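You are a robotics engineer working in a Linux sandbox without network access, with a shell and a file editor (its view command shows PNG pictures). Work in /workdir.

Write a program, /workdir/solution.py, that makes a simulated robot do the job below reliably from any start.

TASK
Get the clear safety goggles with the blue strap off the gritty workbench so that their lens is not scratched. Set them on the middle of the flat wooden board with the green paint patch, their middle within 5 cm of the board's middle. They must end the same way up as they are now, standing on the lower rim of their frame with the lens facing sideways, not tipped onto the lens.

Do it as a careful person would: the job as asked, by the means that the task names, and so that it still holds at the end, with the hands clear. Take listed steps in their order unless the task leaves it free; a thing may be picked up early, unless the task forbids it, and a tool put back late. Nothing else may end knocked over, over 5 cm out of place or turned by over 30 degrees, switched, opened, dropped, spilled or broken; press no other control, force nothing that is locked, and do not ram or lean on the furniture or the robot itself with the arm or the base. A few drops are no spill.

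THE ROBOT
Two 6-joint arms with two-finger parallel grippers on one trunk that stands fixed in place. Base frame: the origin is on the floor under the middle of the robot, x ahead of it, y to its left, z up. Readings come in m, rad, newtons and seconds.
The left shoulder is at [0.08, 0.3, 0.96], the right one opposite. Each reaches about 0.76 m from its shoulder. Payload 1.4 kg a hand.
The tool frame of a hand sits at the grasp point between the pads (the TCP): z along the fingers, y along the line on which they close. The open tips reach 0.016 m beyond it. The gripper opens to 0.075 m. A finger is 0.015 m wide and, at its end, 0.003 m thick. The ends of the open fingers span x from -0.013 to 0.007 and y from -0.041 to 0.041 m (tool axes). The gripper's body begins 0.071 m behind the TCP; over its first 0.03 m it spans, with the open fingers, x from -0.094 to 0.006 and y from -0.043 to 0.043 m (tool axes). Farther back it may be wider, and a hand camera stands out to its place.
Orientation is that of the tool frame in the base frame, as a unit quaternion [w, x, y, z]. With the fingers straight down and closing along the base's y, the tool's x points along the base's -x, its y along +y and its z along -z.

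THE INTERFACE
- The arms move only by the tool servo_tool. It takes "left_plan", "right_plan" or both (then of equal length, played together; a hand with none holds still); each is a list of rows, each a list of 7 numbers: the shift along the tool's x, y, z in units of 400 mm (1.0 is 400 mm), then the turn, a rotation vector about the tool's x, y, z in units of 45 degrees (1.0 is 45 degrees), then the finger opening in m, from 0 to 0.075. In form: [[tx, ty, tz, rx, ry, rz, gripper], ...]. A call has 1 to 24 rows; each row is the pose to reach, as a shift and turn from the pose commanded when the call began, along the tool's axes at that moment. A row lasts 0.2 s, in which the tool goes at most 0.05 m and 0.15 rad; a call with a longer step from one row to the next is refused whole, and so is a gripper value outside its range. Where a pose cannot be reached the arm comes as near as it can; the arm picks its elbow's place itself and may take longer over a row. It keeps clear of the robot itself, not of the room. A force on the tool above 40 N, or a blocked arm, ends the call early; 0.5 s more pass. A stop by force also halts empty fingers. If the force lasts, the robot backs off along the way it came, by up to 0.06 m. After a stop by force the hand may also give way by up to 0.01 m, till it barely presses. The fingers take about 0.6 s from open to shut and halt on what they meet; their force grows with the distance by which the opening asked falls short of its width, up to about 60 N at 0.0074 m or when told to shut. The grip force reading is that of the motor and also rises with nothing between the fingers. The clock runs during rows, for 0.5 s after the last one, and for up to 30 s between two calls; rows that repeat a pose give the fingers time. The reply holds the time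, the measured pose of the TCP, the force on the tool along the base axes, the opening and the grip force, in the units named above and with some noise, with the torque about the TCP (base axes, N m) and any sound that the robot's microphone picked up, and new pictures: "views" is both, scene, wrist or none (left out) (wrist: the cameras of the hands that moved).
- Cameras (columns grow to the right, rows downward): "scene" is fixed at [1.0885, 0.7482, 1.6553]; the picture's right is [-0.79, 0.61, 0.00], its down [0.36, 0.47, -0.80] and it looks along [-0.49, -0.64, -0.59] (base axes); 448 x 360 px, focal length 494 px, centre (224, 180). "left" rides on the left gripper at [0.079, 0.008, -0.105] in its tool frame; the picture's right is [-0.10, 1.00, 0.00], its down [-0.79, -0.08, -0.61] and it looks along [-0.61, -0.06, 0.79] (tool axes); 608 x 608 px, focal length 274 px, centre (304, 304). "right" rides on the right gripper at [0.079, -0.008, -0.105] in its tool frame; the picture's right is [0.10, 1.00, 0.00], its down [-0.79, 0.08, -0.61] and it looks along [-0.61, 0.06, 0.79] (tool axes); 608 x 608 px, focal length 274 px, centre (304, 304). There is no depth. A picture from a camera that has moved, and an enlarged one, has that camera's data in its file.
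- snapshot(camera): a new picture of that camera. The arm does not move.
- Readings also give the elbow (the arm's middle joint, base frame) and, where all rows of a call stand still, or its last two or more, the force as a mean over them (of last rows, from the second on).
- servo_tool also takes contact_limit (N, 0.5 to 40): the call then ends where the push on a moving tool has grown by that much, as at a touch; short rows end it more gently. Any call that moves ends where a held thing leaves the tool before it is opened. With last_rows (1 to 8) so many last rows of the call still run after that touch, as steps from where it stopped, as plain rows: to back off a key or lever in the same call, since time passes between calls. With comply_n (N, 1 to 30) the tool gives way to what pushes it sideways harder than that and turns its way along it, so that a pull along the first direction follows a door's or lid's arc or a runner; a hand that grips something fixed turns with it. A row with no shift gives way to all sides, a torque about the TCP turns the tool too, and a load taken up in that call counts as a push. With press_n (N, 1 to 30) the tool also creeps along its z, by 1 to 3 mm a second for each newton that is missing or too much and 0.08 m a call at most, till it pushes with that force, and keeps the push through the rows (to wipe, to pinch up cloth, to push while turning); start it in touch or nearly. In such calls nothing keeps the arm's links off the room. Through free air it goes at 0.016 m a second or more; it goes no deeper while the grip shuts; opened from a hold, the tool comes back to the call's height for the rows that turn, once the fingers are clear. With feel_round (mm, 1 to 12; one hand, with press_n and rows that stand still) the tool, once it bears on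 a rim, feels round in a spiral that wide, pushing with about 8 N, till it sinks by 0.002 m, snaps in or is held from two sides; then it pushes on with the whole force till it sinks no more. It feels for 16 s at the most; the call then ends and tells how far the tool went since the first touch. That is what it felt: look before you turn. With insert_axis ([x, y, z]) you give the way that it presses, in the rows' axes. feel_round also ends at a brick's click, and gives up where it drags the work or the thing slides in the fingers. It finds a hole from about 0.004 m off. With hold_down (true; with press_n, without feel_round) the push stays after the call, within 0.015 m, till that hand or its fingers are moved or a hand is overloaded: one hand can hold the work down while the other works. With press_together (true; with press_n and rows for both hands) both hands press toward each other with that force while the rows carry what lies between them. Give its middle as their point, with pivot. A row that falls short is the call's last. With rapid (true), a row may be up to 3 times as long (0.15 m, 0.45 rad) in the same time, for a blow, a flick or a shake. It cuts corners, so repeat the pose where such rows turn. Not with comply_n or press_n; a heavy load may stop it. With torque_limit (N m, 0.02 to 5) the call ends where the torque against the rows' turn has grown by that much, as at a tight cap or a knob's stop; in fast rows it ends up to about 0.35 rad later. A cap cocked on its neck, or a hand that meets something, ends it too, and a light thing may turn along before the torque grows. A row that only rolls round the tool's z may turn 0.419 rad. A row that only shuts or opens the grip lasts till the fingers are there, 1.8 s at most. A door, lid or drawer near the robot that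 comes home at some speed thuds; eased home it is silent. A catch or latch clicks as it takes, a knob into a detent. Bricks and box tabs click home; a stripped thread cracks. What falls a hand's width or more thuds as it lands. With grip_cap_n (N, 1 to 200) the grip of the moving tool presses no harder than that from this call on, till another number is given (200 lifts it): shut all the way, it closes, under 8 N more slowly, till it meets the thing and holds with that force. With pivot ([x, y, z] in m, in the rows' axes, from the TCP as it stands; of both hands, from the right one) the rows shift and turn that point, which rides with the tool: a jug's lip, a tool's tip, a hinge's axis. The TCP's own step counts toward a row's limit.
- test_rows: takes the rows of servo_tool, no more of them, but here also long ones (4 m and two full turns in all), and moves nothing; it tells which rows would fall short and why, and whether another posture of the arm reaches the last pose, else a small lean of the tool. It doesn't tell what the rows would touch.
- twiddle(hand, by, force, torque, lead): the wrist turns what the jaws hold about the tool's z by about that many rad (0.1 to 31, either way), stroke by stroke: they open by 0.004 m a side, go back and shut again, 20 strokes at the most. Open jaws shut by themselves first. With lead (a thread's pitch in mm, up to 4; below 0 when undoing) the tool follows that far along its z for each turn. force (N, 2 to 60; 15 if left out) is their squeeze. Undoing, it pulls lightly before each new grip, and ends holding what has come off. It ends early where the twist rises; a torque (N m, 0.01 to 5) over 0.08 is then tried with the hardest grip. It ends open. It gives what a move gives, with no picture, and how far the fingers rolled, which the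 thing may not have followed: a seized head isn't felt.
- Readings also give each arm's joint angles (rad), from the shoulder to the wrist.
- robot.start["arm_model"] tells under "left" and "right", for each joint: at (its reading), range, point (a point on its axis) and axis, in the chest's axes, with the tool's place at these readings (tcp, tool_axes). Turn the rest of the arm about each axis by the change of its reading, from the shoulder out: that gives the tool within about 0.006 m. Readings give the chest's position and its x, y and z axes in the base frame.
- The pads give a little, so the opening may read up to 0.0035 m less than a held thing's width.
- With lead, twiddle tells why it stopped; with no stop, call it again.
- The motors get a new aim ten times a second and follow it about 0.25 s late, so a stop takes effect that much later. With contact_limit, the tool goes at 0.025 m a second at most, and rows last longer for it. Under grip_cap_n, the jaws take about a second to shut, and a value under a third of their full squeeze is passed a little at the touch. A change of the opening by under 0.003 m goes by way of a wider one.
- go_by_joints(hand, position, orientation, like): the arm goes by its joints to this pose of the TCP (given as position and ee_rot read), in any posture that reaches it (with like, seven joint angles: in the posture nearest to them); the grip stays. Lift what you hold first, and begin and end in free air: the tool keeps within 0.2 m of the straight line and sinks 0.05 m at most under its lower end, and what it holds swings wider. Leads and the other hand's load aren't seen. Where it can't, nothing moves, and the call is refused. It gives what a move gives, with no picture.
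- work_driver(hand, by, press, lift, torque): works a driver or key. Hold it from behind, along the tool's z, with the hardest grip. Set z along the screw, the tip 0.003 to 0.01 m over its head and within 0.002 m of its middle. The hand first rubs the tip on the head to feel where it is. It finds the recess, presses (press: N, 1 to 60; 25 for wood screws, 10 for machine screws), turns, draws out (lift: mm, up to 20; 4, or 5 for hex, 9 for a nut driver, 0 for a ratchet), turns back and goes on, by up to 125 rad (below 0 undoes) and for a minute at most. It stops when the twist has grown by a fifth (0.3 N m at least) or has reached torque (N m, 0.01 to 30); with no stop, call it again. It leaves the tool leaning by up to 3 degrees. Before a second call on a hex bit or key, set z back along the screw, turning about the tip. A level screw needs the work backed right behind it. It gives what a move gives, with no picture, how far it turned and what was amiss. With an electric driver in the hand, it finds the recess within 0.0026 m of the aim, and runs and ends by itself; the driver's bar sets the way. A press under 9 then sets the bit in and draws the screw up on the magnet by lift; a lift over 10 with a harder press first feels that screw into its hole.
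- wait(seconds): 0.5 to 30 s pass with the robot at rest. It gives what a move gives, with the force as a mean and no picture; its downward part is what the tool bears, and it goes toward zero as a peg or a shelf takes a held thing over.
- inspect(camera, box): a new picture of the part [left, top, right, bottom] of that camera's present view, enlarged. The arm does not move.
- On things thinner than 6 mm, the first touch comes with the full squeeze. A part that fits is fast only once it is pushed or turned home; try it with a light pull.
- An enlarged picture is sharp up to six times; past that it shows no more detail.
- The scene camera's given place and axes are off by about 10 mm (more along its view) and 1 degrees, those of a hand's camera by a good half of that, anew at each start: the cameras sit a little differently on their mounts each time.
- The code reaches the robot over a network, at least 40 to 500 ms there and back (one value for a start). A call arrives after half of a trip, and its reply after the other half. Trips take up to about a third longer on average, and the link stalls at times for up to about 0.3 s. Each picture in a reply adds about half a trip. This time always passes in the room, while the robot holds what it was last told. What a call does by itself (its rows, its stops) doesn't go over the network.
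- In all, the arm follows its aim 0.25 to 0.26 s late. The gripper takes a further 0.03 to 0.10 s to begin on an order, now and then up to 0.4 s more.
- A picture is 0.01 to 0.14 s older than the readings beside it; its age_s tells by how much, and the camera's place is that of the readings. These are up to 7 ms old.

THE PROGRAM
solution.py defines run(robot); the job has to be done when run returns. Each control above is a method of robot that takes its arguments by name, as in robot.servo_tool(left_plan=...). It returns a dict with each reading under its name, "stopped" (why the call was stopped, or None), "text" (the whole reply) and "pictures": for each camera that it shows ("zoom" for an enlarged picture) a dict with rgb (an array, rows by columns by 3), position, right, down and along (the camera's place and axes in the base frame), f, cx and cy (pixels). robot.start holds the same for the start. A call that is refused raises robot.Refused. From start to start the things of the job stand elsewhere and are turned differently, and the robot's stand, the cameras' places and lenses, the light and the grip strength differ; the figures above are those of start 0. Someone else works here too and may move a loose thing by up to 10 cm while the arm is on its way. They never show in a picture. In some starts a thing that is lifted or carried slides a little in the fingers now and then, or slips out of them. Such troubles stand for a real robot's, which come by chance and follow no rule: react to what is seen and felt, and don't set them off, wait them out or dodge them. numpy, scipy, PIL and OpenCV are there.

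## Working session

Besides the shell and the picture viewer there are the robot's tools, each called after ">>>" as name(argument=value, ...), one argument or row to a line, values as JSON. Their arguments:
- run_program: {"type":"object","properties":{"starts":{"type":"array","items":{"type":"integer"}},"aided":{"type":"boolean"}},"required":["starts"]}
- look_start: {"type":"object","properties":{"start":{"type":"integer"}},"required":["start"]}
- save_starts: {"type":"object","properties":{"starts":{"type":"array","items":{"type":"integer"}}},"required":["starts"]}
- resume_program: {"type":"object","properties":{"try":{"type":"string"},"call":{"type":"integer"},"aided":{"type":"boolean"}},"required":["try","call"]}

Start 0 reads:
time_s: 0.0
left_position: [0.3974, 0.2983, 0.8853]
left_ee_rot: [0.0, 0.005, 1.0, -0.002]
left_ft_force: [0.4, 0.2, 0.0]
left_torque: [-0.02, -0.02, 0.01]
left_opening: 0.0747
left_grasp_force: 0.1
left_joint angles: [0.003, 0.468, 0.0, 1.625, 1.049, 1.567, -0.005]
left_elbow: [0.2036, 0.2985, 1.198]
right_position: [0.3978, -0.3032, 0.8845]
right_ee_rot: [0.002, 0.0, 1.0, -0.003]
right_ft_force: [-0.2, -0.2, 0.1]
right_torque: [-0.03, -0.01, 0.01]
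right_opening: 0.0752
right_grasp_force: 0.0
right_joint angles: [-0.005, 0.468, 0.0, 1.628, 1.044, 1.578, -0.005]
right_elbow: [0.2008, -0.2994, 1.1966]
chest position: [-0.0001, -0.0001, 0.96]
chest axes: [[1.0, 0.0, 0.0], [0.0, 1.0, 0.0], [0.0, 0.0, 1.0]]
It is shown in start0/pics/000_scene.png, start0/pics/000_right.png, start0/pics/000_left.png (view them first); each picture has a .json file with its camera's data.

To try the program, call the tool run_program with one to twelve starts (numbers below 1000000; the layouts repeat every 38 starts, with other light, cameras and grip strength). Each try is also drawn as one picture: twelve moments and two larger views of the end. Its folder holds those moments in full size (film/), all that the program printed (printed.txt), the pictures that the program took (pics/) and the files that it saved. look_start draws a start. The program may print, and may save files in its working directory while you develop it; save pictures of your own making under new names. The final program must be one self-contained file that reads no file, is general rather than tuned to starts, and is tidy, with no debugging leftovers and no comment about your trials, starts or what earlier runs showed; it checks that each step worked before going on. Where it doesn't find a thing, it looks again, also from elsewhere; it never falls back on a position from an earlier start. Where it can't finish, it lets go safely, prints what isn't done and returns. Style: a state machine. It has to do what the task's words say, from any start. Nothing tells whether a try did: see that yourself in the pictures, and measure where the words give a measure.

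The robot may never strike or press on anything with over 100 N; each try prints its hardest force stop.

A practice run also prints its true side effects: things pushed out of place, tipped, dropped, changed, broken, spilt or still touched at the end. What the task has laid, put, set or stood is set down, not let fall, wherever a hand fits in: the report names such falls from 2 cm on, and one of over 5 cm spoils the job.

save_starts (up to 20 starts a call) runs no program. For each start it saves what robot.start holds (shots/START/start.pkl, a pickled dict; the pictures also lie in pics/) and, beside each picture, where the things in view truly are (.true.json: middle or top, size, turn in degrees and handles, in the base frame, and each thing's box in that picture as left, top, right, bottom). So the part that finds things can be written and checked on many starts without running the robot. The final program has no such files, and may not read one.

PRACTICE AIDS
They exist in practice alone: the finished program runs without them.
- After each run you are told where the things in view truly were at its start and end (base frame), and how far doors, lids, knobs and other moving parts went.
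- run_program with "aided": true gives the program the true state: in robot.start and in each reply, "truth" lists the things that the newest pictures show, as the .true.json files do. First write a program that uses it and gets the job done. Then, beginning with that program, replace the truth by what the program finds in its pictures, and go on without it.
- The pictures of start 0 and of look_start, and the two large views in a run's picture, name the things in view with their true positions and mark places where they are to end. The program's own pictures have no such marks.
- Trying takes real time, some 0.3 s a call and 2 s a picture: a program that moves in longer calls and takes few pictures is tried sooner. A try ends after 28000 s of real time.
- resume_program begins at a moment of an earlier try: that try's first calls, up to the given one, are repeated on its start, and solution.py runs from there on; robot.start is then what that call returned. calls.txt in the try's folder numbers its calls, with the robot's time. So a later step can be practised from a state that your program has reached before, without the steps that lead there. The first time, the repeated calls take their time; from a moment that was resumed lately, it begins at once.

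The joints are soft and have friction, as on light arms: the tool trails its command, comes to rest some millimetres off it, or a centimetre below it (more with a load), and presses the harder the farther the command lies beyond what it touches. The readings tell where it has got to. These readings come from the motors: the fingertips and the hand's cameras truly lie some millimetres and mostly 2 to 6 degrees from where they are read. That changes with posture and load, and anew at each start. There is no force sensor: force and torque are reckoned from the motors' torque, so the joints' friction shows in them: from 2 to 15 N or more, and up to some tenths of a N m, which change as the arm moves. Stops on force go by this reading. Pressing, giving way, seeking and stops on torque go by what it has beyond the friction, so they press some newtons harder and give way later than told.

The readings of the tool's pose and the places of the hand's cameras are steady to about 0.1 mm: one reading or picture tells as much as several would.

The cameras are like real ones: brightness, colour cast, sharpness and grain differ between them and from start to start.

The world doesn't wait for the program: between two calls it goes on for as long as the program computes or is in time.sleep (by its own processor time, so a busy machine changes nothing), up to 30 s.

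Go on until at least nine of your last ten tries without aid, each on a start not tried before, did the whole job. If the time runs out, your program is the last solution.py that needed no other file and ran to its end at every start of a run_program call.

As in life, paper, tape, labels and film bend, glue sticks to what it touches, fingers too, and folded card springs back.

```bash
cd /workdir && ls -laR . | head -50 && for f in start0/pics/*.json; do echo $f; cat $f; echo; done; nproc; python3 -c "import numpy, scipy, cv2, PIL; print(numpy.__version__, scipy.__version__, cv2.__version__, PIL.__version__)"; pip list 2>/dev/null | head -80
```

```text
.:
total 16
drwxr-xr-x  4 agent agent 4096 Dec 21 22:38 .
drwxr-xr-x 22 root  root  4096 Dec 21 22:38 ..
drwxr-xr-x  2 agent agent 4096 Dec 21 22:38 pics
drwxr-xr-x  3 agent agent 4096 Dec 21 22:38 start0

./pics:
total 8
drwxr-xr-x 2 agent agent 4096 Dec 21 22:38 .
drwxr-xr-x 4 agent agent 4096 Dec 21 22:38 ..

./start0:
total 12
drwxr-xr-x 3 agent agent 4096 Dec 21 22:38 .
drwxr-xr-x 4 agent agent 4096 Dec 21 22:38 ..
drwxr-xr-x 2 agent agent 4096 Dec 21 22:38 pics

./start0/pics:
total 1228
drwxr-xr-x 2 agent agent   4096 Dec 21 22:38 .
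drwxr-xr-x 3 agent agent   4096 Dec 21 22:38 ..
-rw-r--r-- 1 agent agent    198 Jan  1  1970 000_left.json
-rw-r--r-- 1 agent agent 472627 Jan  1  1970 000_left.png
-rw-r--r-- 1 agent agent    200 Jan  1  1970 000_right.json
-rw-r--r-- 1 agent agent 477091 Jan  1  1970 000_right.png
-rw-r--r-- 1 agent agent    197 Jan  1  1970 000_scene.json
-rw-r--r-- 1 agent agent 279976 Jan  1  1970 000_scene.png
start0/pics/000_left.json
{"position": [0.3174, 0.3068, 0.9902], "right": [0.1074, 0.9943, -0.0045], "down": [0.785, -0.082, 0.6141], "along": [0.6102, -0.0694, -0.7892], "f": 274.2, "cx": 304.0, "cy": 304.0, "age_s": 0.109}
start0/pics/000_right.json
{"position": [0.3186, -0.3098, 0.9896], "right": [-0.0978, 0.9951, -0.0085], "down": [0.7844, 0.0824, 0.6148], "along": [0.6125, 0.0534, -0.7886], "f": 274.2, "cx": 304.0, "cy": 304.0, "age_s": 0.106}
start0/pics/000_scene.json
{"position": [1.0885, 0.7482, 1.6553], "right": [-0.7937, 0.6083, 0.0], "down": [0.3614, 0.4715, -0.8044], "along": [-0.4894, -0.6385, -0.594], "f": 494.5, "cx": 224.0, "cy": 180.0, "age_s": 0.108}
2
2.3.5 1.16.1 4.12.0 12.3.0
```

View /workdir/start0/pics/000_scene.png

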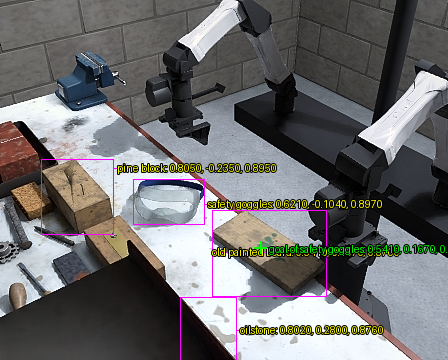

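View /workdir/start0/pics/000_right.png

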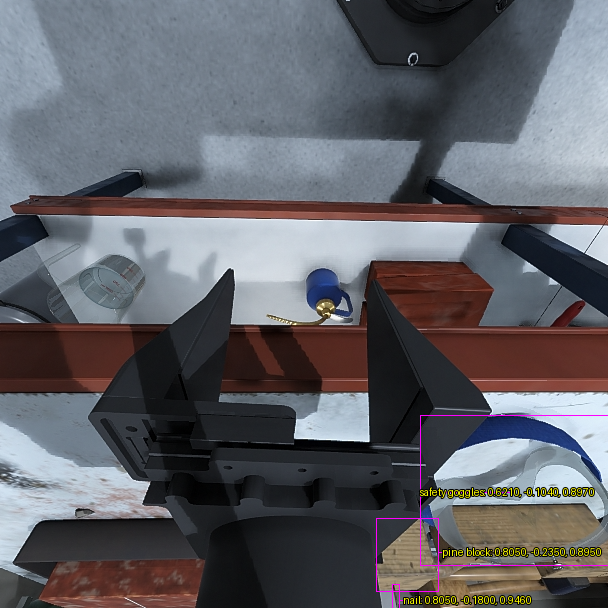

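View /workdir/start0/pics/000_left.png

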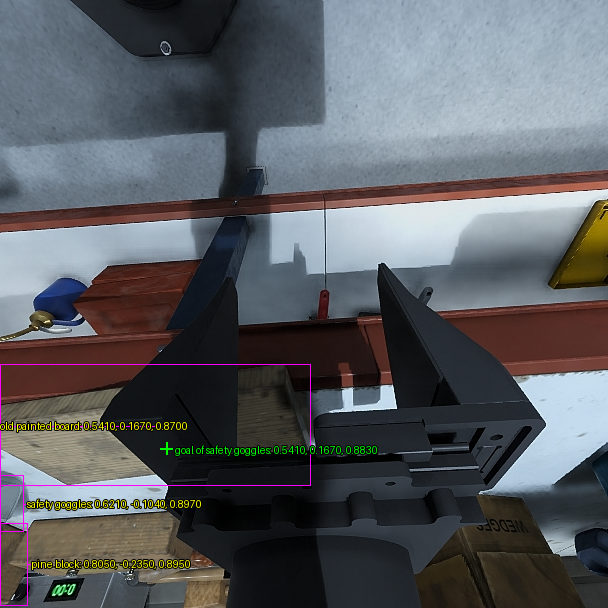

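>>> save_starts(
  starts=[0,1,2,3,4,5,6,7,8,9,10,11,12,13,14,15,16,17,18,19],
)

```text
shots/0: start.pkl, pics/000_scene.true.json, pics/000_right.true.json, pics/000_left.true.json
shots/1: start.pkl, pics/000_scene.true.json, pics/000_right.true.json, pics/000_left.true.json
shots/2: start.pkl, pics/000_scene.true.json, pics/000_right.true.json, pics/000_left.true.json
start 3: the simulator could not run this start; take another
shots/4: start.pkl, pics/000_scene.true.json, pics/000_right.true.json, pics/000_left.true.json
start 5: the simulator could not run this start; take another
shots/6: start.pkl, pics/000_scene.true.json, pics/000_right.true.json, pics/000_left.true.json
shots/7: start.pkl, pics/000_scene.true.json, pics/000_right.true.json, pics/000_left.true.json
shots/8: start.pkl, pics/000_scene.true.json, pics/000_right.true.json, pics/000_left.true.json
shots/9: start.pkl, pics/000_scene.true.json, pics/000_right.true.json, pics/000_left.true.json
shots/10: start.pkl, pics/000_scene.true.json, pics/000_right.true.json, pics/000_left.true.json
shots/11: start.pkl, pics/000_scene.true.json, pics/000_right.true.json, pics/000_left.true.json
shots/12: start.pkl, pics/000_scene.true.json, pics/000_right.true.json, pics/000_left.true.json
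shots/13: start.pkl, pics/000_scene.true.json, pics/000_right.true.json, pics/000_left.true.json
shots/14: start.pkl, pics/000_scene.true.json, pics/000_right.true.json, pics/000_left.true.json
shots/15: start.pkl, pics/000_scene.true.json, pics/000_right.true.json, pics/000_left.true.json
shots/16: start.pkl, pics/000_scene.true.json, pics/000_right.true.json, pics/000_left.true.json
shots/17: start.pkl, pics/000_scene.true.json, pics/000_right.true.json, pics/000_left.true.json
start 18: the simulator could not run this start; take another
shots/19: start.pkl, pics/000_scene.true.json, pics/000_right.true.json, pics/000_left.true.json
```

>>> look_start(
  start=1,
)

```text
time_s: 0.0
left_position: [0.3972, 0.2968, 0.8846]
left_ee_rot: [0.0, 0.004, 1.0, -0.003]
left_ft_force: [-0.5, 0.1, 0.0]
left_torque: [-0.01, 0.04, -0.03]
left_opening: 0.0748
left_grasp_force: 0.0
left_joint angles: [0.005, 0.468, 0.0, 1.628, 1.045, 1.564, -0.003]
left_elbow: [0.1957, 0.3013, 1.1938]
right_position: [0.305, -0.3022, 0.8843]
right_ee_rot: [-0.001, 0.001, 1.0, -0.002]
right_ft_force: [-0.5, -0.7, -0.1]
right_torque: [0.01, -0.03, 0.02]
right_opening: 0.075
right_grasp_force: 0.1
right_joint angles: [-0.005, 0.14, 0.0, 2.066, 0.937, 1.574, -0.003]
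right_elbow: [0.118, -0.2996, 1.2218]
chest position: [0.0001, 0.0, 0.96]
chest axes: [[1.0, 0.0, 0.0], [0.0, 1.0, 0.0], [0.0, 0.0, 1.0]]
pictures: runs/002_start1/pics/000_scene.png, runs/002_start1/pics/000_right.png, runs/002_start1/pics/000_left.png
```

```bash
cd /workdir && ls shots/0 shots/0/pics && cat shots/0/pics/000_scene.true.json; echo; python3 -c "
import pickle
d=pickle.load(open('shots/0/start.pkl','rb'))
for k,v in d.items():
    if k=='pictures':
        for c,p in v.items(): print(c,{a:(b.shape if hasattr(b,'shape') and a=='rgb' else b) for a,b in p.items()})
    else: print(k,repr(v))
"
```

```text
shots/0:
pics
start.pkl

shots/0/pics:
000_left.json
000_left.png
000_left.true.json
000_right.json
000_right.png
000_right.true.json
000_scene.json
000_scene.png
000_scene.true.json
{"time_s": 0.0, "things": [{"name": "safety goggles", "centre": [0.621, -0.104, 0.897], "size": [0.164, 0.159, 0.076], "yaw": 134.0, "tilt": 1, "foot_top_z": [0.859, 0.936], "box": [133, 179, 204, 224]}, {"name": "old painted board", "centre": [0.541, 0.167, 0.87], "size": [0.11, 0.24, 0.02], "yaw": 6.0, "tilt": 0, "foot_top_z": [0.86, 0.88], "box": [212, 210, 326, 296]}, {"name": "oilstone", "centre": [0.802, 0.28, 0.876], "size": [0.222, 0.072, 0.032], "yaw": -90.0, "tilt": 0, "foot_top_z": [0.86, 0.892], "box": [180, 297, 236, 360]}, {"name": "pine block", "centre": [0.805, -0.235, 0.895], "size": [0.2, 0.09, 0.07], "yaw": -90.0, "tilt": 0, "foot_top_z": [0.86, 0.93], "box": [41, 159, 113, 234]}, {"name": "nail", "centre": [0.805, -0.18, 0.946], "moves": "slides", "axis": [0.0, 0.0, -1.0], "now": 0.0, "shut_open": [0.0, 0.029]}]}
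stopped None
text 'time_s: 0.0\nleft_position: [0.3974, 0.2983, 0.8853]\nleft_ee_rot: [0.0, 0.005, 1.0, -0.002]\nleft_ft_force: [0.4, 0.2, 0.0]\nleft_torque: [-0.02, -0.02, 0.01]\nleft_opening: 0.0747\nleft_grasp_force: 0.1\nleft_joint angles: [0.003, 0.468, 0.0, 1.625, 1.049, 1.567, -0.005]\nleft_elbow: [0.2036, 0.2985, 1.198]\nright_position: [0.3978, -0.3032, 0.8845]\nright_ee_rot: [0.002, 0.0, 1.0, -0.003]\nright_ft_force: [-0.2, -0.2, 0.1]\nright_torque: [-0.03, -0.01, 0.01]\nright_opening: 0.0752\nright_grasp_force: 0.0\nright_joint angles: [-0.005, 0.468, 0.0, 1.628, 1.044, 1.578, -0.005]\nright_elbow: [0.2008, -0.2994, 1.1966]\nchest position: [-0.0001, -0.0001, 0.96]\nchest axes: [[1.0, 0.0, 0.0], [0.0, 1.0, 0.0], [0.0, 0.0, 1.0]]'
time_s 0.0
left_position [0.3974, 0.2983, 0.8853]
left_ee_rot [0.0, 0.005, 1.0, -0.002]
left_ft_force [0.4, 0.2, 0.0]
left_torque [-0.02, -0.02, 0.01]
left_opening 0.0747
left_grasp_force 0.1
left_joint angles [0.003, 0.468, 0.0, 1.625, 1.049, 1.567, -0.005]
left_elbow [0.2036, 0.2985, 1.198]
right_position [0.3978, -0.3032, 0.8845]
right_ee_rot [0.002, 0.0, 1.0, -0.003]
right_ft_force [-0.2, -0.2, 0.1]
right_torque [-0.03, -0.01, 0.01]
right_opening 0.0752
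right_grasp_force 0.0
right_joint angles [-0.005, 0.468, 0.0, 1.628, 1.044, 1.578, -0.005]
right_elbow [0.2008, -0.2994, 1.1966]
chest position [-0.0001, -0.0001, 0.96]
chest axes [[1.0, 0.0, 0.0], [0.0, 1.0, 0.0], [0.0, 0.0, 1.0]]
scene {'position': array([1.0885, 0.7482, 1.6553]), 'right': array([-0.7937,  0.6083,  0.    ]), 'down': array([ 0.3614,  0.4715, -0.8044]), 'along': array([-0.4894, -0.6385, -0.594 ]), 'f': 494.5, 'cx': 224.0, 'cy': 180.0, 'age_s': 0.108, 'rgb': (360, 448, 3)}
right {'position': array([ 0.3186, -0.3098,  0.9896]), 'right': array([-0.0978,  0.9951, -0.0085]), 'down': array([0.7844, 0.0824, 0.6148]), 'along': array([ 0.6125,  0.0534, -0.7886]), 'f': 274.2, 'cx': 304.0, 'cy': 304.0, 'age_s': 0.106, 'rgb': (608, 608, 3)}
left {'position': array([0.3174, 0.3068, 0.9902]), 'right': array([ 0.1074,  0.9943, -0.0045]), 'down': array([ 0.785 , -0.082 ,  0.6141]), 'along': array([ 0.6102, -0.0694, -0.7892]), 'f': 274.2, 'cx': 304.0, 'cy': 304.0, 'age_s': 0.109, 'rgb': (608, 608, 3)}
arm_model {'left': {'at': [0.00436, 0.4674, 0.0, 1.62543, 1.04807, 1.56783, -0.00611], 'range': [[-2.58309, 3.01942], [-1.53589, 2.05949], [0.0, 0.0], [0.03491, 3.05433], [-1.53589, 1.53589], [0.03491, 3.10669], [-2.05949, 2.05949]], 'point': [[0.06, 0.3, -0.0409], [0.08, 0.2999, 0.0], [0.08, 0.2999, 0.0], [0.1989, 0.2994, 0.2357], [0.4412, 0.2983, 0.1656], [0.4808, 0.2982, 0.0916], [0.4413, 0.2982, 0.0563]], 'axis': [[0.0, 0.0, -1.0], [0.0043, 1.0, 0.0], [0.0, 0.0, 0.0], [0.0043, 1.0, 0.0], [0.0043, 1.0, 0.0], [1.0, -0.0043, 0.0007], [-0.0007, 0.003, 1.0]], 'slides': [False, False, False, False, False, False, False], 'tcp': [0.3974, 0.2983, -0.0748], 'tool_axes': [[-0.9999, 0.0104, -0.0008], [0.0104, 0.9999, -0.003], [0.0007, -0.003, -1.0]]}, 'right': {'at': [-0.00541, 0.46757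, 0.0, 1.62787, 1.04336, 1.5776, -0.00524], 'range': [[-2.58309, 3.01942], [-1.53589, 2.05949], [0.0, 0.0], [0.03491, 3.05433], [-1.53589, 1.53589], [0.03491, 3.10669], [-2.05949, 2.05949]], 'point': [[0.06, -0.3, -0.0409], [0.08, -0.3001, 0.0], [0.08, -0.3001, 0.0], [0.199, -0.3007, 0.2357], [0.4411, -0.302, 0.1649], [0.4808, -0.3023, 0.091], [0.4414, -0.3023, 0.0556]], 'axis': [[0.0, 0.0, 1.0], [0.0054, 1.0, 0.0], [0.0, 0.0, 0.0], [0.0054, 1.0, 0.0], [0.0054, 1.0, 0.0], [-1.0, 0.0054, -0.0028], [0.0028, -0.0068, -1.0]], 'slides': [False, False, False, False, False, False, False], 'tcp': [0.3978, -0.3032, -0.0755], 'tool_axes': [[-1.0, 0.0002, -0.0028], [0.0002, 1.0, -0.0068], [0.0028, -0.0068, -1.0]]}}
```

>>> save_starts(
  starts=[20,21,22,23,24,25,26,27,28,29,30,31,32,33,34,35,36,37],
)

```text
shots/20: start.pkl, pics/000_scene.true.json, pics/000_right.true.json, pics/000_left.true.json
shots/21: start.pkl, pics/000_scene.true.json, pics/000_right.true.json, pics/000_left.true.json
shots/22: start.pkl, pics/000_scene.true.json, pics/000_right.true.json, pics/000_left.true.json
shots/23: start.pkl, pics/000_scene.true.json, pics/000_right.true.json, pics/000_left.true.json
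shots/24: start.pkl, pics/000_scene.true.json, pics/000_right.true.json, pics/000_left.true.json
shots/25: start.pkl, pics/000_scene.true.json, pics/000_right.true.json, pics/000_left.true.json
shots/26: start.pkl, pics/000_scene.true.json, pics/000_right.true.json, pics/000_left.true.json
shots/27: start.pkl, pics/000_scene.true.json, pics/000_right.true.json, pics/000_left.true.json
shots/28: start.pkl, pics/000_scene.true.json, pics/000_right.true.json, pics/000_left.true.json
shots/29: start.pkl, pics/000_scene.true.json, pics/000_right.true.json, pics/000_left.true.json
shots/30: start.pkl, pics/000_scene.true.json, pics/000_right.true.json, pics/000_left.true.json
shots/31: start.pkl, pics/000_scene.true.json, pics/000_right.true.json, pics/000_left.true.json
shots/32: start.pkl, pics/000_scene.true.json, pics/000_right.true.json, pics/000_left.true.json
shots/33: start.pkl, pics/000_scene.true.json, pics/000_right.true.json, pics/000_left.true.json
start 34: the simulator could not run this start; take another
shots/35: start.pkl, pics/000_scene.true.json, pics/000_right.true.json, pics/000_left.true.json
shots/36: start.pkl, pics/000_scene.true.json, pics/000_right.true.json, pics/000_left.true.json
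shots/37: start.pkl, pics/000_scene.true.json, pics/000_right.true.json, pics/000_left.true.json
```

View /workdir/runs/002_start1/pics/000_scene.png

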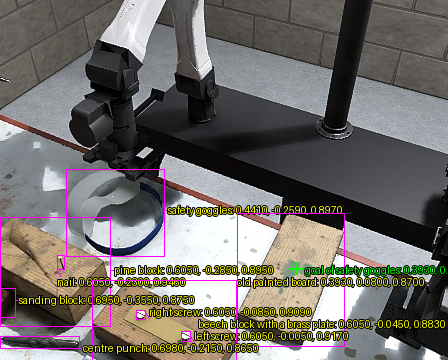

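```bash
cd /workdir && mkdir -p dev && cat > dev/ls.py <<'E'
import pickle, json, glob, os, numpy as np, cv2
S=sorted(int(os.path.basename(p)) for p in glob.glob('shots/*'))
for s in S:
    d=pickle.load(open(f'shots/{s}/start.pkl','rb'))
    T={}
    for c in ['scene','left','right']:
        for t in json.load(open(f'shots/{s}/pics/000_{c}.true.json'))['things']:
            T.setdefault(t['name'],t)
    g=T.get('safety goggles'); b=T.get('old painted board')
    p=d['pictures']['scene']
    print(s,'G',g and (g['centre'],g['size'],g['yaw']),'B',b and (b['centre'],b['size'],b['yaw']),'L',d['left_position'],'R',d['right_position'],'chest',d['chest position'][2])
    print('    cam',p['position'],p['along'],p['f'],p['rgb'].shape, d['pictures']['left']['f'], [n for n in T if n not in('safety goggles','old painted board')])
E
python3 dev/ls.py
python3 - <<'E'
import pickle, glob, os, numpy as np, cv2
S=sorted(int(os.path.basename(p)) for p in glob.glob('/workdir/shots/*'))
ims=[]
for s in S:
    d=pickle.load(open(f'/workdir/shots/{s}/start.pkl','rb'))
    im=cv2.resize(d['pictures']['scene']['rgb'][...,::-1].copy(),(448,360))
    cv2.putText(im,str(s),(5,25),0,0.9,(0,255,255),2)
    ims.append(im)
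while len(ims)%12: ims.append(np.zeros_like(ims[0]))
for k in range(len(ims)//12):
    m=np.vstack([np.hstack(ims[k*12+r*4:k*12+r*4+4]) for r in range(3)])
    cv2.imwrite(f'/workdir/dev/mont{k}.png',m)
E
```

```text
0 G ([0.621, -0.104, 0.897], [0.164, 0.159, 0.076], 134.0) B ([0.541, 0.167, 0.87], [0.11, 0.24, 0.02], 6.0) L [0.3974, 0.2983, 0.8853] R [0.3978, -0.3032, 0.8845] chest 0.96
    cam [1.0885 0.7482 1.6553] [-0.4894 -0.6385 -0.594 ] 494.5 (360, 448, 3) 274.2 ['oilstone', 'pine block', 'nail']
1 G ([0.441, -0.259, 0.897], [0.164, 0.159, 0.076], -3.0) B ([0.393, 0.08, 0.87], [0.11, 0.24, 0.02], -86.0) L [0.3972, 0.2968, 0.8846] R [0.305, -0.3022, 0.8843] chest 0.96
    cam [0.8999 0.2155 1.5695] [-0.6382 -0.3488 -0.6864] 494.5 (360, 448, 3) 274.2 ['oilstone', 'paring chisel', 'pine block', 'wedge carton', 'nail', 'left screw thread', 'left screw', 'right screw', 'marked pine rail', 'sanding block', 'beech block with a brass plate', 'centre punch']
2 G ([0.484, -0.047, 0.897], [0.164, 0.159, 0.076], -36.0) B ([0.45, 0.278, 0.87], [0.11, 0.24, 0.02], -4.0) L [0.3063, 0.3019, 0.8856] R [0.3978, -0.3027, 0.8849] chest 0.9599
    cam [0.8971 0.4887 1.5038] [-0.5967 -0.5018 -0.6262] 494.5 (360, 448, 3) 274.2 ['pine block', 'right screw', 'oilstone', 'beech block with a brass plate', 'left screw thread', 'left screw', 'tool tub', 'oil can', 'brick', 'chalked brick', 'brick cutting tray', 'paring chisel', 'wedge carton', 'steel flat bar']
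4 G ([0.472, -0.089, 0.897], [0.164, 0.159, 0.076], -46.0) B ([0.448, 0.177, 0.87], [0.11, 0.24, 0.02], 135.0) L [0.3965, 0.2996, 0.8864] R [0.3987, -0.3023, 0.8856] chest 0.96
    cam [ 0.7218 -0.3683  1.6261] [-0.425   0.4211 -0.8013] 412.6 (360, 448, 3) 274.2 ['oilstone', 'pine block', 'nail', 'paring chisel', 'big screwdriver', 'left screw thread', 'left screw', 'right screw', 'wedge carton', 'beech block with a brass plate', 'chalked brick', 'brick cutting tray', 'wide chisel', 'oak chisel']
6 G ([0.527, -0.265, 0.897], [0.164, 0.159, 0.076], -49.0) B ([0.447, 0.228, 0.87], [0.11, 0.24, 0.02], 10.0) L [0.3057, 0.2978, 0.885] R [0.3078, -0.3004, 0.8843] chest 0.96
    cam [ 0.79   -0.4515  1.6833] [-0.3672  0.4429 -0.8179] 333.3 (360, 448, 3) 274.2 ['big screwdriver', 'wide chisel', 'ash tool handle', 'oak chisel', 'mortar lump', 'pine block', 'oilstone', 'stubby screwdriver', 'orange pliers', 'tool tub', 'mortise chisel']
7 G ([0.43, -0.223, 0.897], [0.164, 0.159, 0.076], 87.0) B ([0.464, 0.056, 0.87], [0.11, 0.24, 0.02], -23.0) L [0.3976, 0.303, 0.8852] R [0.306, -0.3019, 0.8843] chest 0.9602
    cam [0.7577 0.4281 1.5584] [-0.4617 -0.5659 -0.6831] 494.5 (360, 448, 3) 274.2 ['oilstone', 'paring chisel', 'pine block', 'wedge carton', 'left screw thread', 'left screw', 'right screw', 'marked pine rail', 'beech block with a brass plate', 'oil can', 'centre punch']
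8 G ([0.474, -0.225, 0.897], [0.164, 0.159, 0.076], 155.0) B ([0.444, 0.246, 0.87], [0.11, 0.24, 0.02], 101.0) L [0.2991, 0.2453, 0.885] R [0.3072, -0.3024, 0.8847] chest 0.9601
    cam [0.9414 0.0788 1.634 ] [-0.6274 -0.1262 -0.7684] 446.9 (360, 448, 3) 274.2 ['mortar lump', 'pine block', 'oilstone', 'right screw', 'beech block with a brass plate', 'left screw thread', 'left screw', 'paring chisel', 'sanding block', 'oil can', 'centre punch']
9 G ([0.407, -0.242, 0.897], [0.164, 0.159, 0.076], 29.0) B ([0.377, 0.065, 0.87], [0.11, 0.24, 0.02], 29.0) L [0.3986, 0.3033, 0.8861] R [0.379, -0.4094, 0.8855] chest 0.9601
    cam [ 0.8243 -0.3526  1.6086] [-0.5814  0.3076 -0.7533] 422.9 (360, 448, 3) 274.2 ['pine block', 'oilstone', 'nail', 'wedge carton', 'paring chisel', 'tool tub', 'right screw', 'chalked brick', 'brick cutting tray', 'beech block with a brass plate', 'marked pine rail', 'left screw']
10 G ([0.551, -0.302, 0.897], [0.164, 0.159, 0.076], -89.0) B ([0.569, 0.207, 0.87], [0.11, 0.24, 0.02], 165.0) L [0.3982, 0.3008, 0.8862] R [0.3087, -0.5551, 0.8883] chest 0.96
    cam [ 0.0776 -0.5092  1.7647] [ 0.3557  0.3928 -0.848 ] 330.1 (360, 448, 3) 274.2 ['ash tool handle', 'oak chisel', 'dark chisel', 'tool tub', 'rusty bolster', 'oilstone', 'grey bolster']
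11 G ([0.51, -0.077, 0.897], [0.164, 0.159, 0.076], -159.0) B ([0.513, 0.221, 0.87], [0.11, 0.24, 0.02], 11.0) L [0.396, 0.301, 0.8859] R [0.3978, -0.3001, 0.8857] chest 0.96
    cam [ 0.9964 -0.2459  1.5108] [-0.6675  0.359  -0.6524] 490.3 (360, 448, 3) 274.2 ['big screwdriver', 'pine block', 'oak chisel', 'oilstone', 'ash tool handle', 'mortar lump', 'tool tub', 'stubby screwdriver', 'beech block with a brass plate', 'wedge carton', 'left screw thread', 'left screw', 'narrow chisel', 'paring chisel']
12 G ([0.432, -0.263, 0.897], [0.164, 0.159, 0.076], -141.0) B ([0.473, 0.027, 0.87], [0.11, 0.24, 0.02], -180.0) L [0.3941, 0.3008, 0.8917] R [0.3794, -0.4095, 0.8861] chest 0.9599
    cam [ 0.5077 -0.519   1.6839] [-0.1927  0.4567 -0.8685] 385.6 (360, 448, 3) 274.2 ['pine block', 'oilstone', 'nail', 'wedge carton', 'timber wedge', 'sanding block', 'paring chisel', 'mortar lump', 'centre punch', 'right screw', 'tool tub', 'chalked brick', 'brick cutting tray', 'burred cold chisel']
13 G ([0.453, -0.194, 0.897], [0.164, 0.159, 0.076], 1.0) B ([0.493, 0.107, 0.87], [0.11, 0.24, 0.02], 171.0) L [0.3984, 0.3011, 0.8857] R [0.3069, -0.3027, 0.8846] chest 0.9598
    cam [ 0.661  -0.4385  1.608 ] [-0.37    0.4667 -0.8033] 413.6 (360, 448, 3) 274.2 ['oilstone', 'big screwdriver', 'paring chisel', 'wide chisel', 'pine block', 'wedge carton', 'oak chisel', 'orange pliers', 'tool tub', 'left screw thread', 'left screw', 'mortise chisel', 'right screw', 'grey bolster']
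14 G ([0.531, -0.193, 0.897], [0.164, 0.159, 0.076], 33.0) B ([0.533, 0.166, 0.87], [0.11, 0.24, 0.02], 14.0) L [0.3937, 0.2997, 0.8945] R [0.3995, -0.3023, 0.8869] chest 0.9598
    cam [0.8796 0.4722 1.5148] [-0.5002 -0.5742 -0.6482] 494.5 (360, 448, 3) 274.2 ['pine block', 'nail', 'mortar lump', 'sanding block', 'left screw thread', 'left screw', 'right screw', 'centre punch', 'wedge carton', 'beech block with a brass plate', 'oil can', 'chalked brick', 'brick cutting tray']
15 G ([0.418, -0.139, 0.897], [0.164, 0.159, 0.076], 14.0) B ([0.383, 0.132, 0.87], [0.11, 0.24, 0.02], 136.0) L [0.3971, 0.2982, 0.8864] R [0.3981, -0.3003, 0.8854] chest 0.96
    cam [ 0.8095 -0.0844  1.6231] [-0.5935  0.144  -0.7919] 459.4 (360, 448, 3) 274.2 ['pine block', 'oilstone', 'mortar lump', 'paring chisel', 'right screw', 'wedge carton', 'beech block with a brass plate', 'left screw thread', 'left screw', 'marked pine rail', 'chalked brick', 'brick cutting tray', 'steel flat bar', 'tool tub']
16 G ([0.425, -0.14, 0.897], [0.164, 0.159, 0.076], 58.0) B ([0.504, 0.126, 0.87], [0.11, 0.24, 0.02], 174.0) L [0.3978, 0.3028, 0.8865] R [0.3974, -0.302, 0.8851] chest 0.96
    cam [ 0.9216 -0.0478  1.5767] [-0.6657  0.0422 -0.745 ] 494.5 (360, 448, 3) 274.2 ['oilstone', 'pine block', 'nail', 'paring chisel', 'left screw thread', 'left screw', 'right screw', 'wedge carton', 'beech block with a brass plate', 'chalked brick', 'brick cutting tray', 'burred cold chisel', 'marked pine rail']
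17 G ([0.478, -0.189, 0.897], [0.164, 0.159, 0.076], 10.0) B ([0.481, 0.059, 0.87], [0.11, 0.24, 0.02], 3.0) L [0.3977, 0.3009, 0.8856] R [0.3065, -0.3023, 0.8845] chest 0.96
    cam [ 0.9887 -0.2317  1.4906] [-0.7393  0.2232 -0.6353] 494.5 (360, 448, 3) 274.2 ['oilstone', 'paring chisel', 'pine block', 'wedge carton', 'left screw thread', 'left screw', 'right screw', 'marked pine rail', 'beech block with a brass plate', 'oil can']
19 G ([0.431, -0.183, 0.897], [0.164, 0.159, 0.076], -97.0) B ([0.374, 0.146, 0.87], [0.11, 0.24, 0.02], 23.0) L [0.3962, 0.2996, 0.8869] R [0.3062, -0.3023, 0.8845] chest 0.9602
    cam [0.7372 0.2325 1.6476] [-0.521  -0.3407 -0.7826] 494.5 (360, 448, 3) 274.2 ['oilstone', 'wedge carton', 'pine block', 'paring chisel', 'mortar lump', 'right screw', 'beech block with a brass plate', 'left screw thread', 'left screw', 'centre punch', 'marked pine rail']
20 G ([0.487, -0.115, 0.897], [0.164, 0.159, 0.076], -83.0) B ([0.522, 0.127, 0.87], [0.11, 0.24, 0.02], -4.0) L [0.3972, 0.3031, 0.8858] R [0.3986, -0.2997, 0.8852] chest 0.9599
    cam [ 0.9021 -0.4283  1.4093] [-0.6341  0.5299 -0.5631] 494.5 (360, 448, 3) 274.2 ['pine block', 'oilstone', 'right screw', 'paring chisel', 'wedge carton', 'oak chisel', 'beech block with a brass plate', 'left screw thread', 'left screw', 'tool tub', 'rusty bolster', 'chalked brick', 'brick cutting tray', 'marked pine rail']
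21 G ([0.494, -0.187, 0.897], [0.164, 0.159, 0.076], 155.0) B ([0.494, 0.287, 0.87], [0.11, 0.24, 0.02], 79.0) L [0.3028, 0.3001, 0.887] R [0.3983, -0.3006, 0.8853] chest 0.9601
    cam [0.1608 0.6372 1.4929] [ 0.3095 -0.687  -0.6574] 397.5 (360, 448, 3) 274.2 ['pine block', 'nail', 'mortar lump', 'sanding block', 'oilstone', 'right screw', 'centre punch', 'oil can', 'beech block with a brass plate', 'chalked brick', 'brick cutting tray']
22 G ([0.512, -0.19, 0.897], [0.164, 0.159, 0.076], -27.0) B ([0.509, 0.099, 0.87], [0.11, 0.24, 0.02], 114.0) L [0.3974, 0.2976, 0.8853] R [0.3031, -0.3019, 0.8841] chest 0.9598
    cam [ 0.9032 -0.4393  1.5074] [-0.5839  0.4481 -0.6769] 428.7 (360, 448, 3) 274.2 ['big screwdriver', 'oilstone', 'oak chisel', 'ash tool handle', 'paring chisel', 'pine block', 'tool tub', 'wedge carton', 'stubby screwdriver', 'nail', 'left screw thread', 'left screw', 'rusty bolster']
23 G ([0.458, -0.221, 0.897], [0.164, 0.159, 0.076], 151.0) B ([0.431, 0.222, 0.87], [0.11, 0.24, 0.02], -41.0) L [0.306, 0.2979, 0.8852] R [0.3069, -0.3026, 0.8846] chest 0.96
    cam [0.8654 0.0215 1.7027] [-0.5633 -0.0691 -0.8234] 479.8 (360, 448, 3) 274.2 ['pine block', 'tool tub', 'oilstone', 'right screw', 'beech block with a brass plate', 'left screw thread', 'left screw', 'wedge carton', 'brick', 'oil can', 'paring chisel']
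24 G ([0.399, -0.122, 0.897], [0.164, 0.159, 0.076], 86.0) B ([0.385, 0.124, 0.87], [0.11, 0.24, 0.02], 15.0) L [0.3978, 0.2981, 0.8863] R [0.3983, -0.3032, 0.8856] chest 0.9599
    cam [ 0.8932 -0.7862  1.5914] [-0.5212  0.6689 -0.53  ] 494.5 (360, 448, 3) 274.2 ['pine block', 'oilstone', 'mortar lump', 'right screw', 'wedge carton', 'beech block with a brass plate', 'centre punch', 'paring chisel', 'oak chisel', 'left screw thread', 'left screw', 'tool tub', 'grey bolster', 'steel flat bar']
25 G ([0.518, -0.089, 0.897], [0.164, 0.159, 0.076], -70.0) B ([0.484, 0.148, 0.87], [0.11, 0.24, 0.02], 82.0) L [0.3976, 0.2989, 0.8858] R [0.3978, -0.2998, 0.885] chest 0.96
    cam [ 0.8606 -0.3887  1.5244] [-0.553   0.4612 -0.6939] 444.3 (360, 448, 3) 274.2 ['big screwdriver', 'wide chisel', 'pine block', 'oak chisel', 'oilstone', 'mortar lump', 'ash tool handle', 'orange pliers', 'right screw', 'tool tub', 'stubby screwdriver', 'beech block with a brass plate', 'long-nose pliers', 'rusty bolster']
26 G ([0.482, 0.006, 0.897], [0.164, 0.159, 0.076], -25.0) B ([0.508, 0.22, 0.87], [0.11, 0.24, 0.02], 95.0) L [0.3081, 0.2999, 0.8859] R [0.3969, -0.2981, 0.8854] chest 0.96
    cam [ 0.7093 -0.6215  1.4129] [-0.3654  0.7967 -0.4813] 494.5 (360, 448, 3) 274.2 ['pine block', 'right screw', 'oak chisel', 'beech block with a brass plate', 'oilstone', 'orange pliers', 'tool tub', 'left screw thread', 'left screw', 'oil can', 'brick', 'mortise chisel']
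27 G ([0.375, -0.276, 0.897], [0.164, 0.159, 0.076], 121.0) B ([0.471, 0.141, 0.87], [0.11, 0.24, 0.02], 176.0) L [0.3977, 0.2976, 0.8849] R [0.2931, -0.3785, 0.8847] chest 0.96
    cam [ 0.7471 -0.4598  1.6021] [-0.4583  0.4487 -0.7672] 396.5 (360, 448, 3) 274.2 ['oilstone', 'wedge carton', 'paring chisel', 'pine block', 'oak chisel', 'orange pliers', 'mortise chisel', 'tool tub', 'grey bolster', 'ash tool handle', 'rusty bolster', 'right screw', 'marked pine rail', 'left screw thread']
28 G ([0.456, -0.19, 0.897], [0.164, 0.159, 0.076], -62.0) B ([0.44, 0.184, 0.87], [0.11, 0.24, 0.02], -114.0) L [0.3066, 0.3004, 0.8856] R [0.3785, -0.4088, 0.8856] chest 0.9601
    cam [0.0369 0.2909 1.6915] [ 0.3932 -0.3963 -0.8297] 494.5 (360, 448, 3) 274.2 ['mortar lump', 'pine block', 'bent pin', 'oilstone', 'nail', 'chalked brick', 'brick cutting tray', 'sanding block', 'paring chisel', 'left screw thread', 'left screw', 'centre punch']
29 G ([0.413, -0.062, 0.897], [0.164, 0.159, 0.076], -84.0) B ([0.477, 0.193, 0.87], [0.11, 0.24, 0.02], -14.0) L [0.3977, 0.299, 0.8857] R [0.3967, -0.2996, 0.8852] chest 0.9601
    cam [ 0.6314 -0.5204  1.5219] [-0.3772  0.6488 -0.6609] 494.5 (360, 448, 3) 274.2 ['pine block', 'oilstone', 'right screw', 'paring chisel', 'wedge carton', 'beech block with a brass plate', 'oak chisel', 'left screw thread', 'left screw', 'tool tub', 'ash tool handle', 'mortise chisel', 'stubby screwdriver', 'grey bolster']
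30 G ([0.382, -0.155, 0.897], [0.164, 0.159, 0.076], -172.0) B ([0.419, 0.242, 0.87], [0.11, 0.24, 0.02], -47.0) L [0.3061, 0.298, 0.886] R [0.3998, -0.3028, 0.8857] chest 0.9602
    cam [0.8366 0.1365 1.6441] [-0.5932 -0.1524 -0.7905] 474.7 (360, 448, 3) 274.2 ['pine block', 'nail', 'sanding block', 'oilstone', 'mortar lump', 'right screw', 'chalked brick', 'brick cutting tray', 'beech block with a brass plate', 'left screw thread', 'left screw', 'wedge carton', 'greasy sprocket', 'ultrasonic bath timer knob']
31 G ([0.382, -0.192, 0.897], [0.164, 0.159, 0.076], -169.0) B ([0.399, 0.212, 0.87], [0.11, 0.24, 0.02], -153.0) L [0.4973, 0.2984, 0.8842] R [0.3774, -0.408, 0.8854] chest 0.96
    cam [ 0.3974 -0.5198  1.7087] [-0.1358  0.5463 -0.8265] 421.2 (360, 448, 3) 274.2 ['oilstone', 'paring chisel', 'wedge carton', 'pine block', 'bent pin', 'marked pine rail', 'mortar lump', 'nail', 'left screw', 'chalked brick', 'brick cutting tray', 'beech block with a brass plate', 'centre punch', 'burred cold chisel']
32 G ([0.44, -0.232, 0.897], [0.164, 0.159, 0.076], -77.0) B ([0.449, 0.27, 0.87], [0.11, 0.24, 0.02], 93.0) L [0.3056, 0.3003, 0.8853] R [0.3794, -0.4083, 0.8854] chest 0.9599
    cam [0.7416 0.8731 1.6803] [-0.2948 -0.7383 -0.6067] 494.5 (360, 448, 3) 274.2 ['pine block', 'bent pin', 'mortar lump', 'nail', 'oilstone', 'sanding block', 'chalked brick', 'brick cutting tray', 'tool tub', 'centre punch', 'right screw', 'vice jaw', 'oil can', 'vice screw bar']
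33 G ([0.417, -0.228, 0.897], [0.164, 0.159, 0.076], 42.0) B ([0.38, 0.099, 0.87], [0.11, 0.24, 0.02], -150.0) L [0.3983, 0.3024, 0.8857] R [0.2823, -0.571, 0.8869] chest 0.96
    cam [-0.1056 -0.4779  1.7243] [ 0.4368  0.372  -0.819 ] 428.1 (360, 448, 3) 274.2 ['oilstone', 'mortar lump', 'paring chisel', 'wedge carton', 'marked pine rail', 'brick cutting tray', 'chalked brick', 'tool tub', 'beech block with a brass plate', 'grey bolster', 'ash tool handle', 'pine block', 'bent pin']
35 G ([0.485, -0.114, 0.897], [0.164, 0.159, 0.076], 175.0) B ([0.495, 0.249, 0.87], [0.11, 0.24, 0.02], -165.0) L [0.3065, 0.2985, 0.8854] R [0.3974, -0.2996, 0.8851] chest 0.96
    cam [ 0.6967 -0.5378  1.506 ] [-0.3795  0.6623 -0.646 ] 456.7 (360, 448, 3) 274.2 ['pine block', 'big screwdriver', 'right screw', 'oilstone', 'beech block with a brass plate', 'oak chisel', 'ash tool handle', 'left screw thread', 'left screw', 'orange pliers', 'tool tub', 'oil can', 'brick', 'chalked brick']
36 G ([0.354, -0.082, 0.897], [0.164, 0.159, 0.076], -93.0) B ([0.426, 0.162, 0.87], [0.11, 0.24, 0.02], -39.0) L [0.3976, 0.2997, 0.886] R [0.3992, -0.3016, 0.8853] chest 0.96
    cam [-0.1949 -0.628   1.8175] [ 0.474   0.5415 -0.6943] 494.5 (360, 448, 3) 274.2 ['pine block', 'mortar lump', 'oilstone', 'right screw', 'paring chisel', 'sanding block', 'wedge carton', 'beech block with a brass plate', 'burred cold chisel', 'left screw thread', 'left screw', 'oak chisel', 'marked pine rail']
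37 G ([0.476, -0.102, 0.897], [0.164, 0.159, 0.076], -174.0) B ([0.545, 0.233, 0.87], [0.11, 0.24, 0.02], -13.0) L [0.3956, 0.2986, 0.8892] R [0.3987, -0.3003, 0.8857] chest 0.9599
    cam [0.8863 0.1229 1.6727] [-0.5592 -0.0931 -0.8238] 494.5 (360, 448, 3) 274.2 ['pine block', 'oilstone', 'right screw', 'paring chisel', 'beech block with a brass plate', 'wedge carton', 'left screw thread', 'left screw']
```

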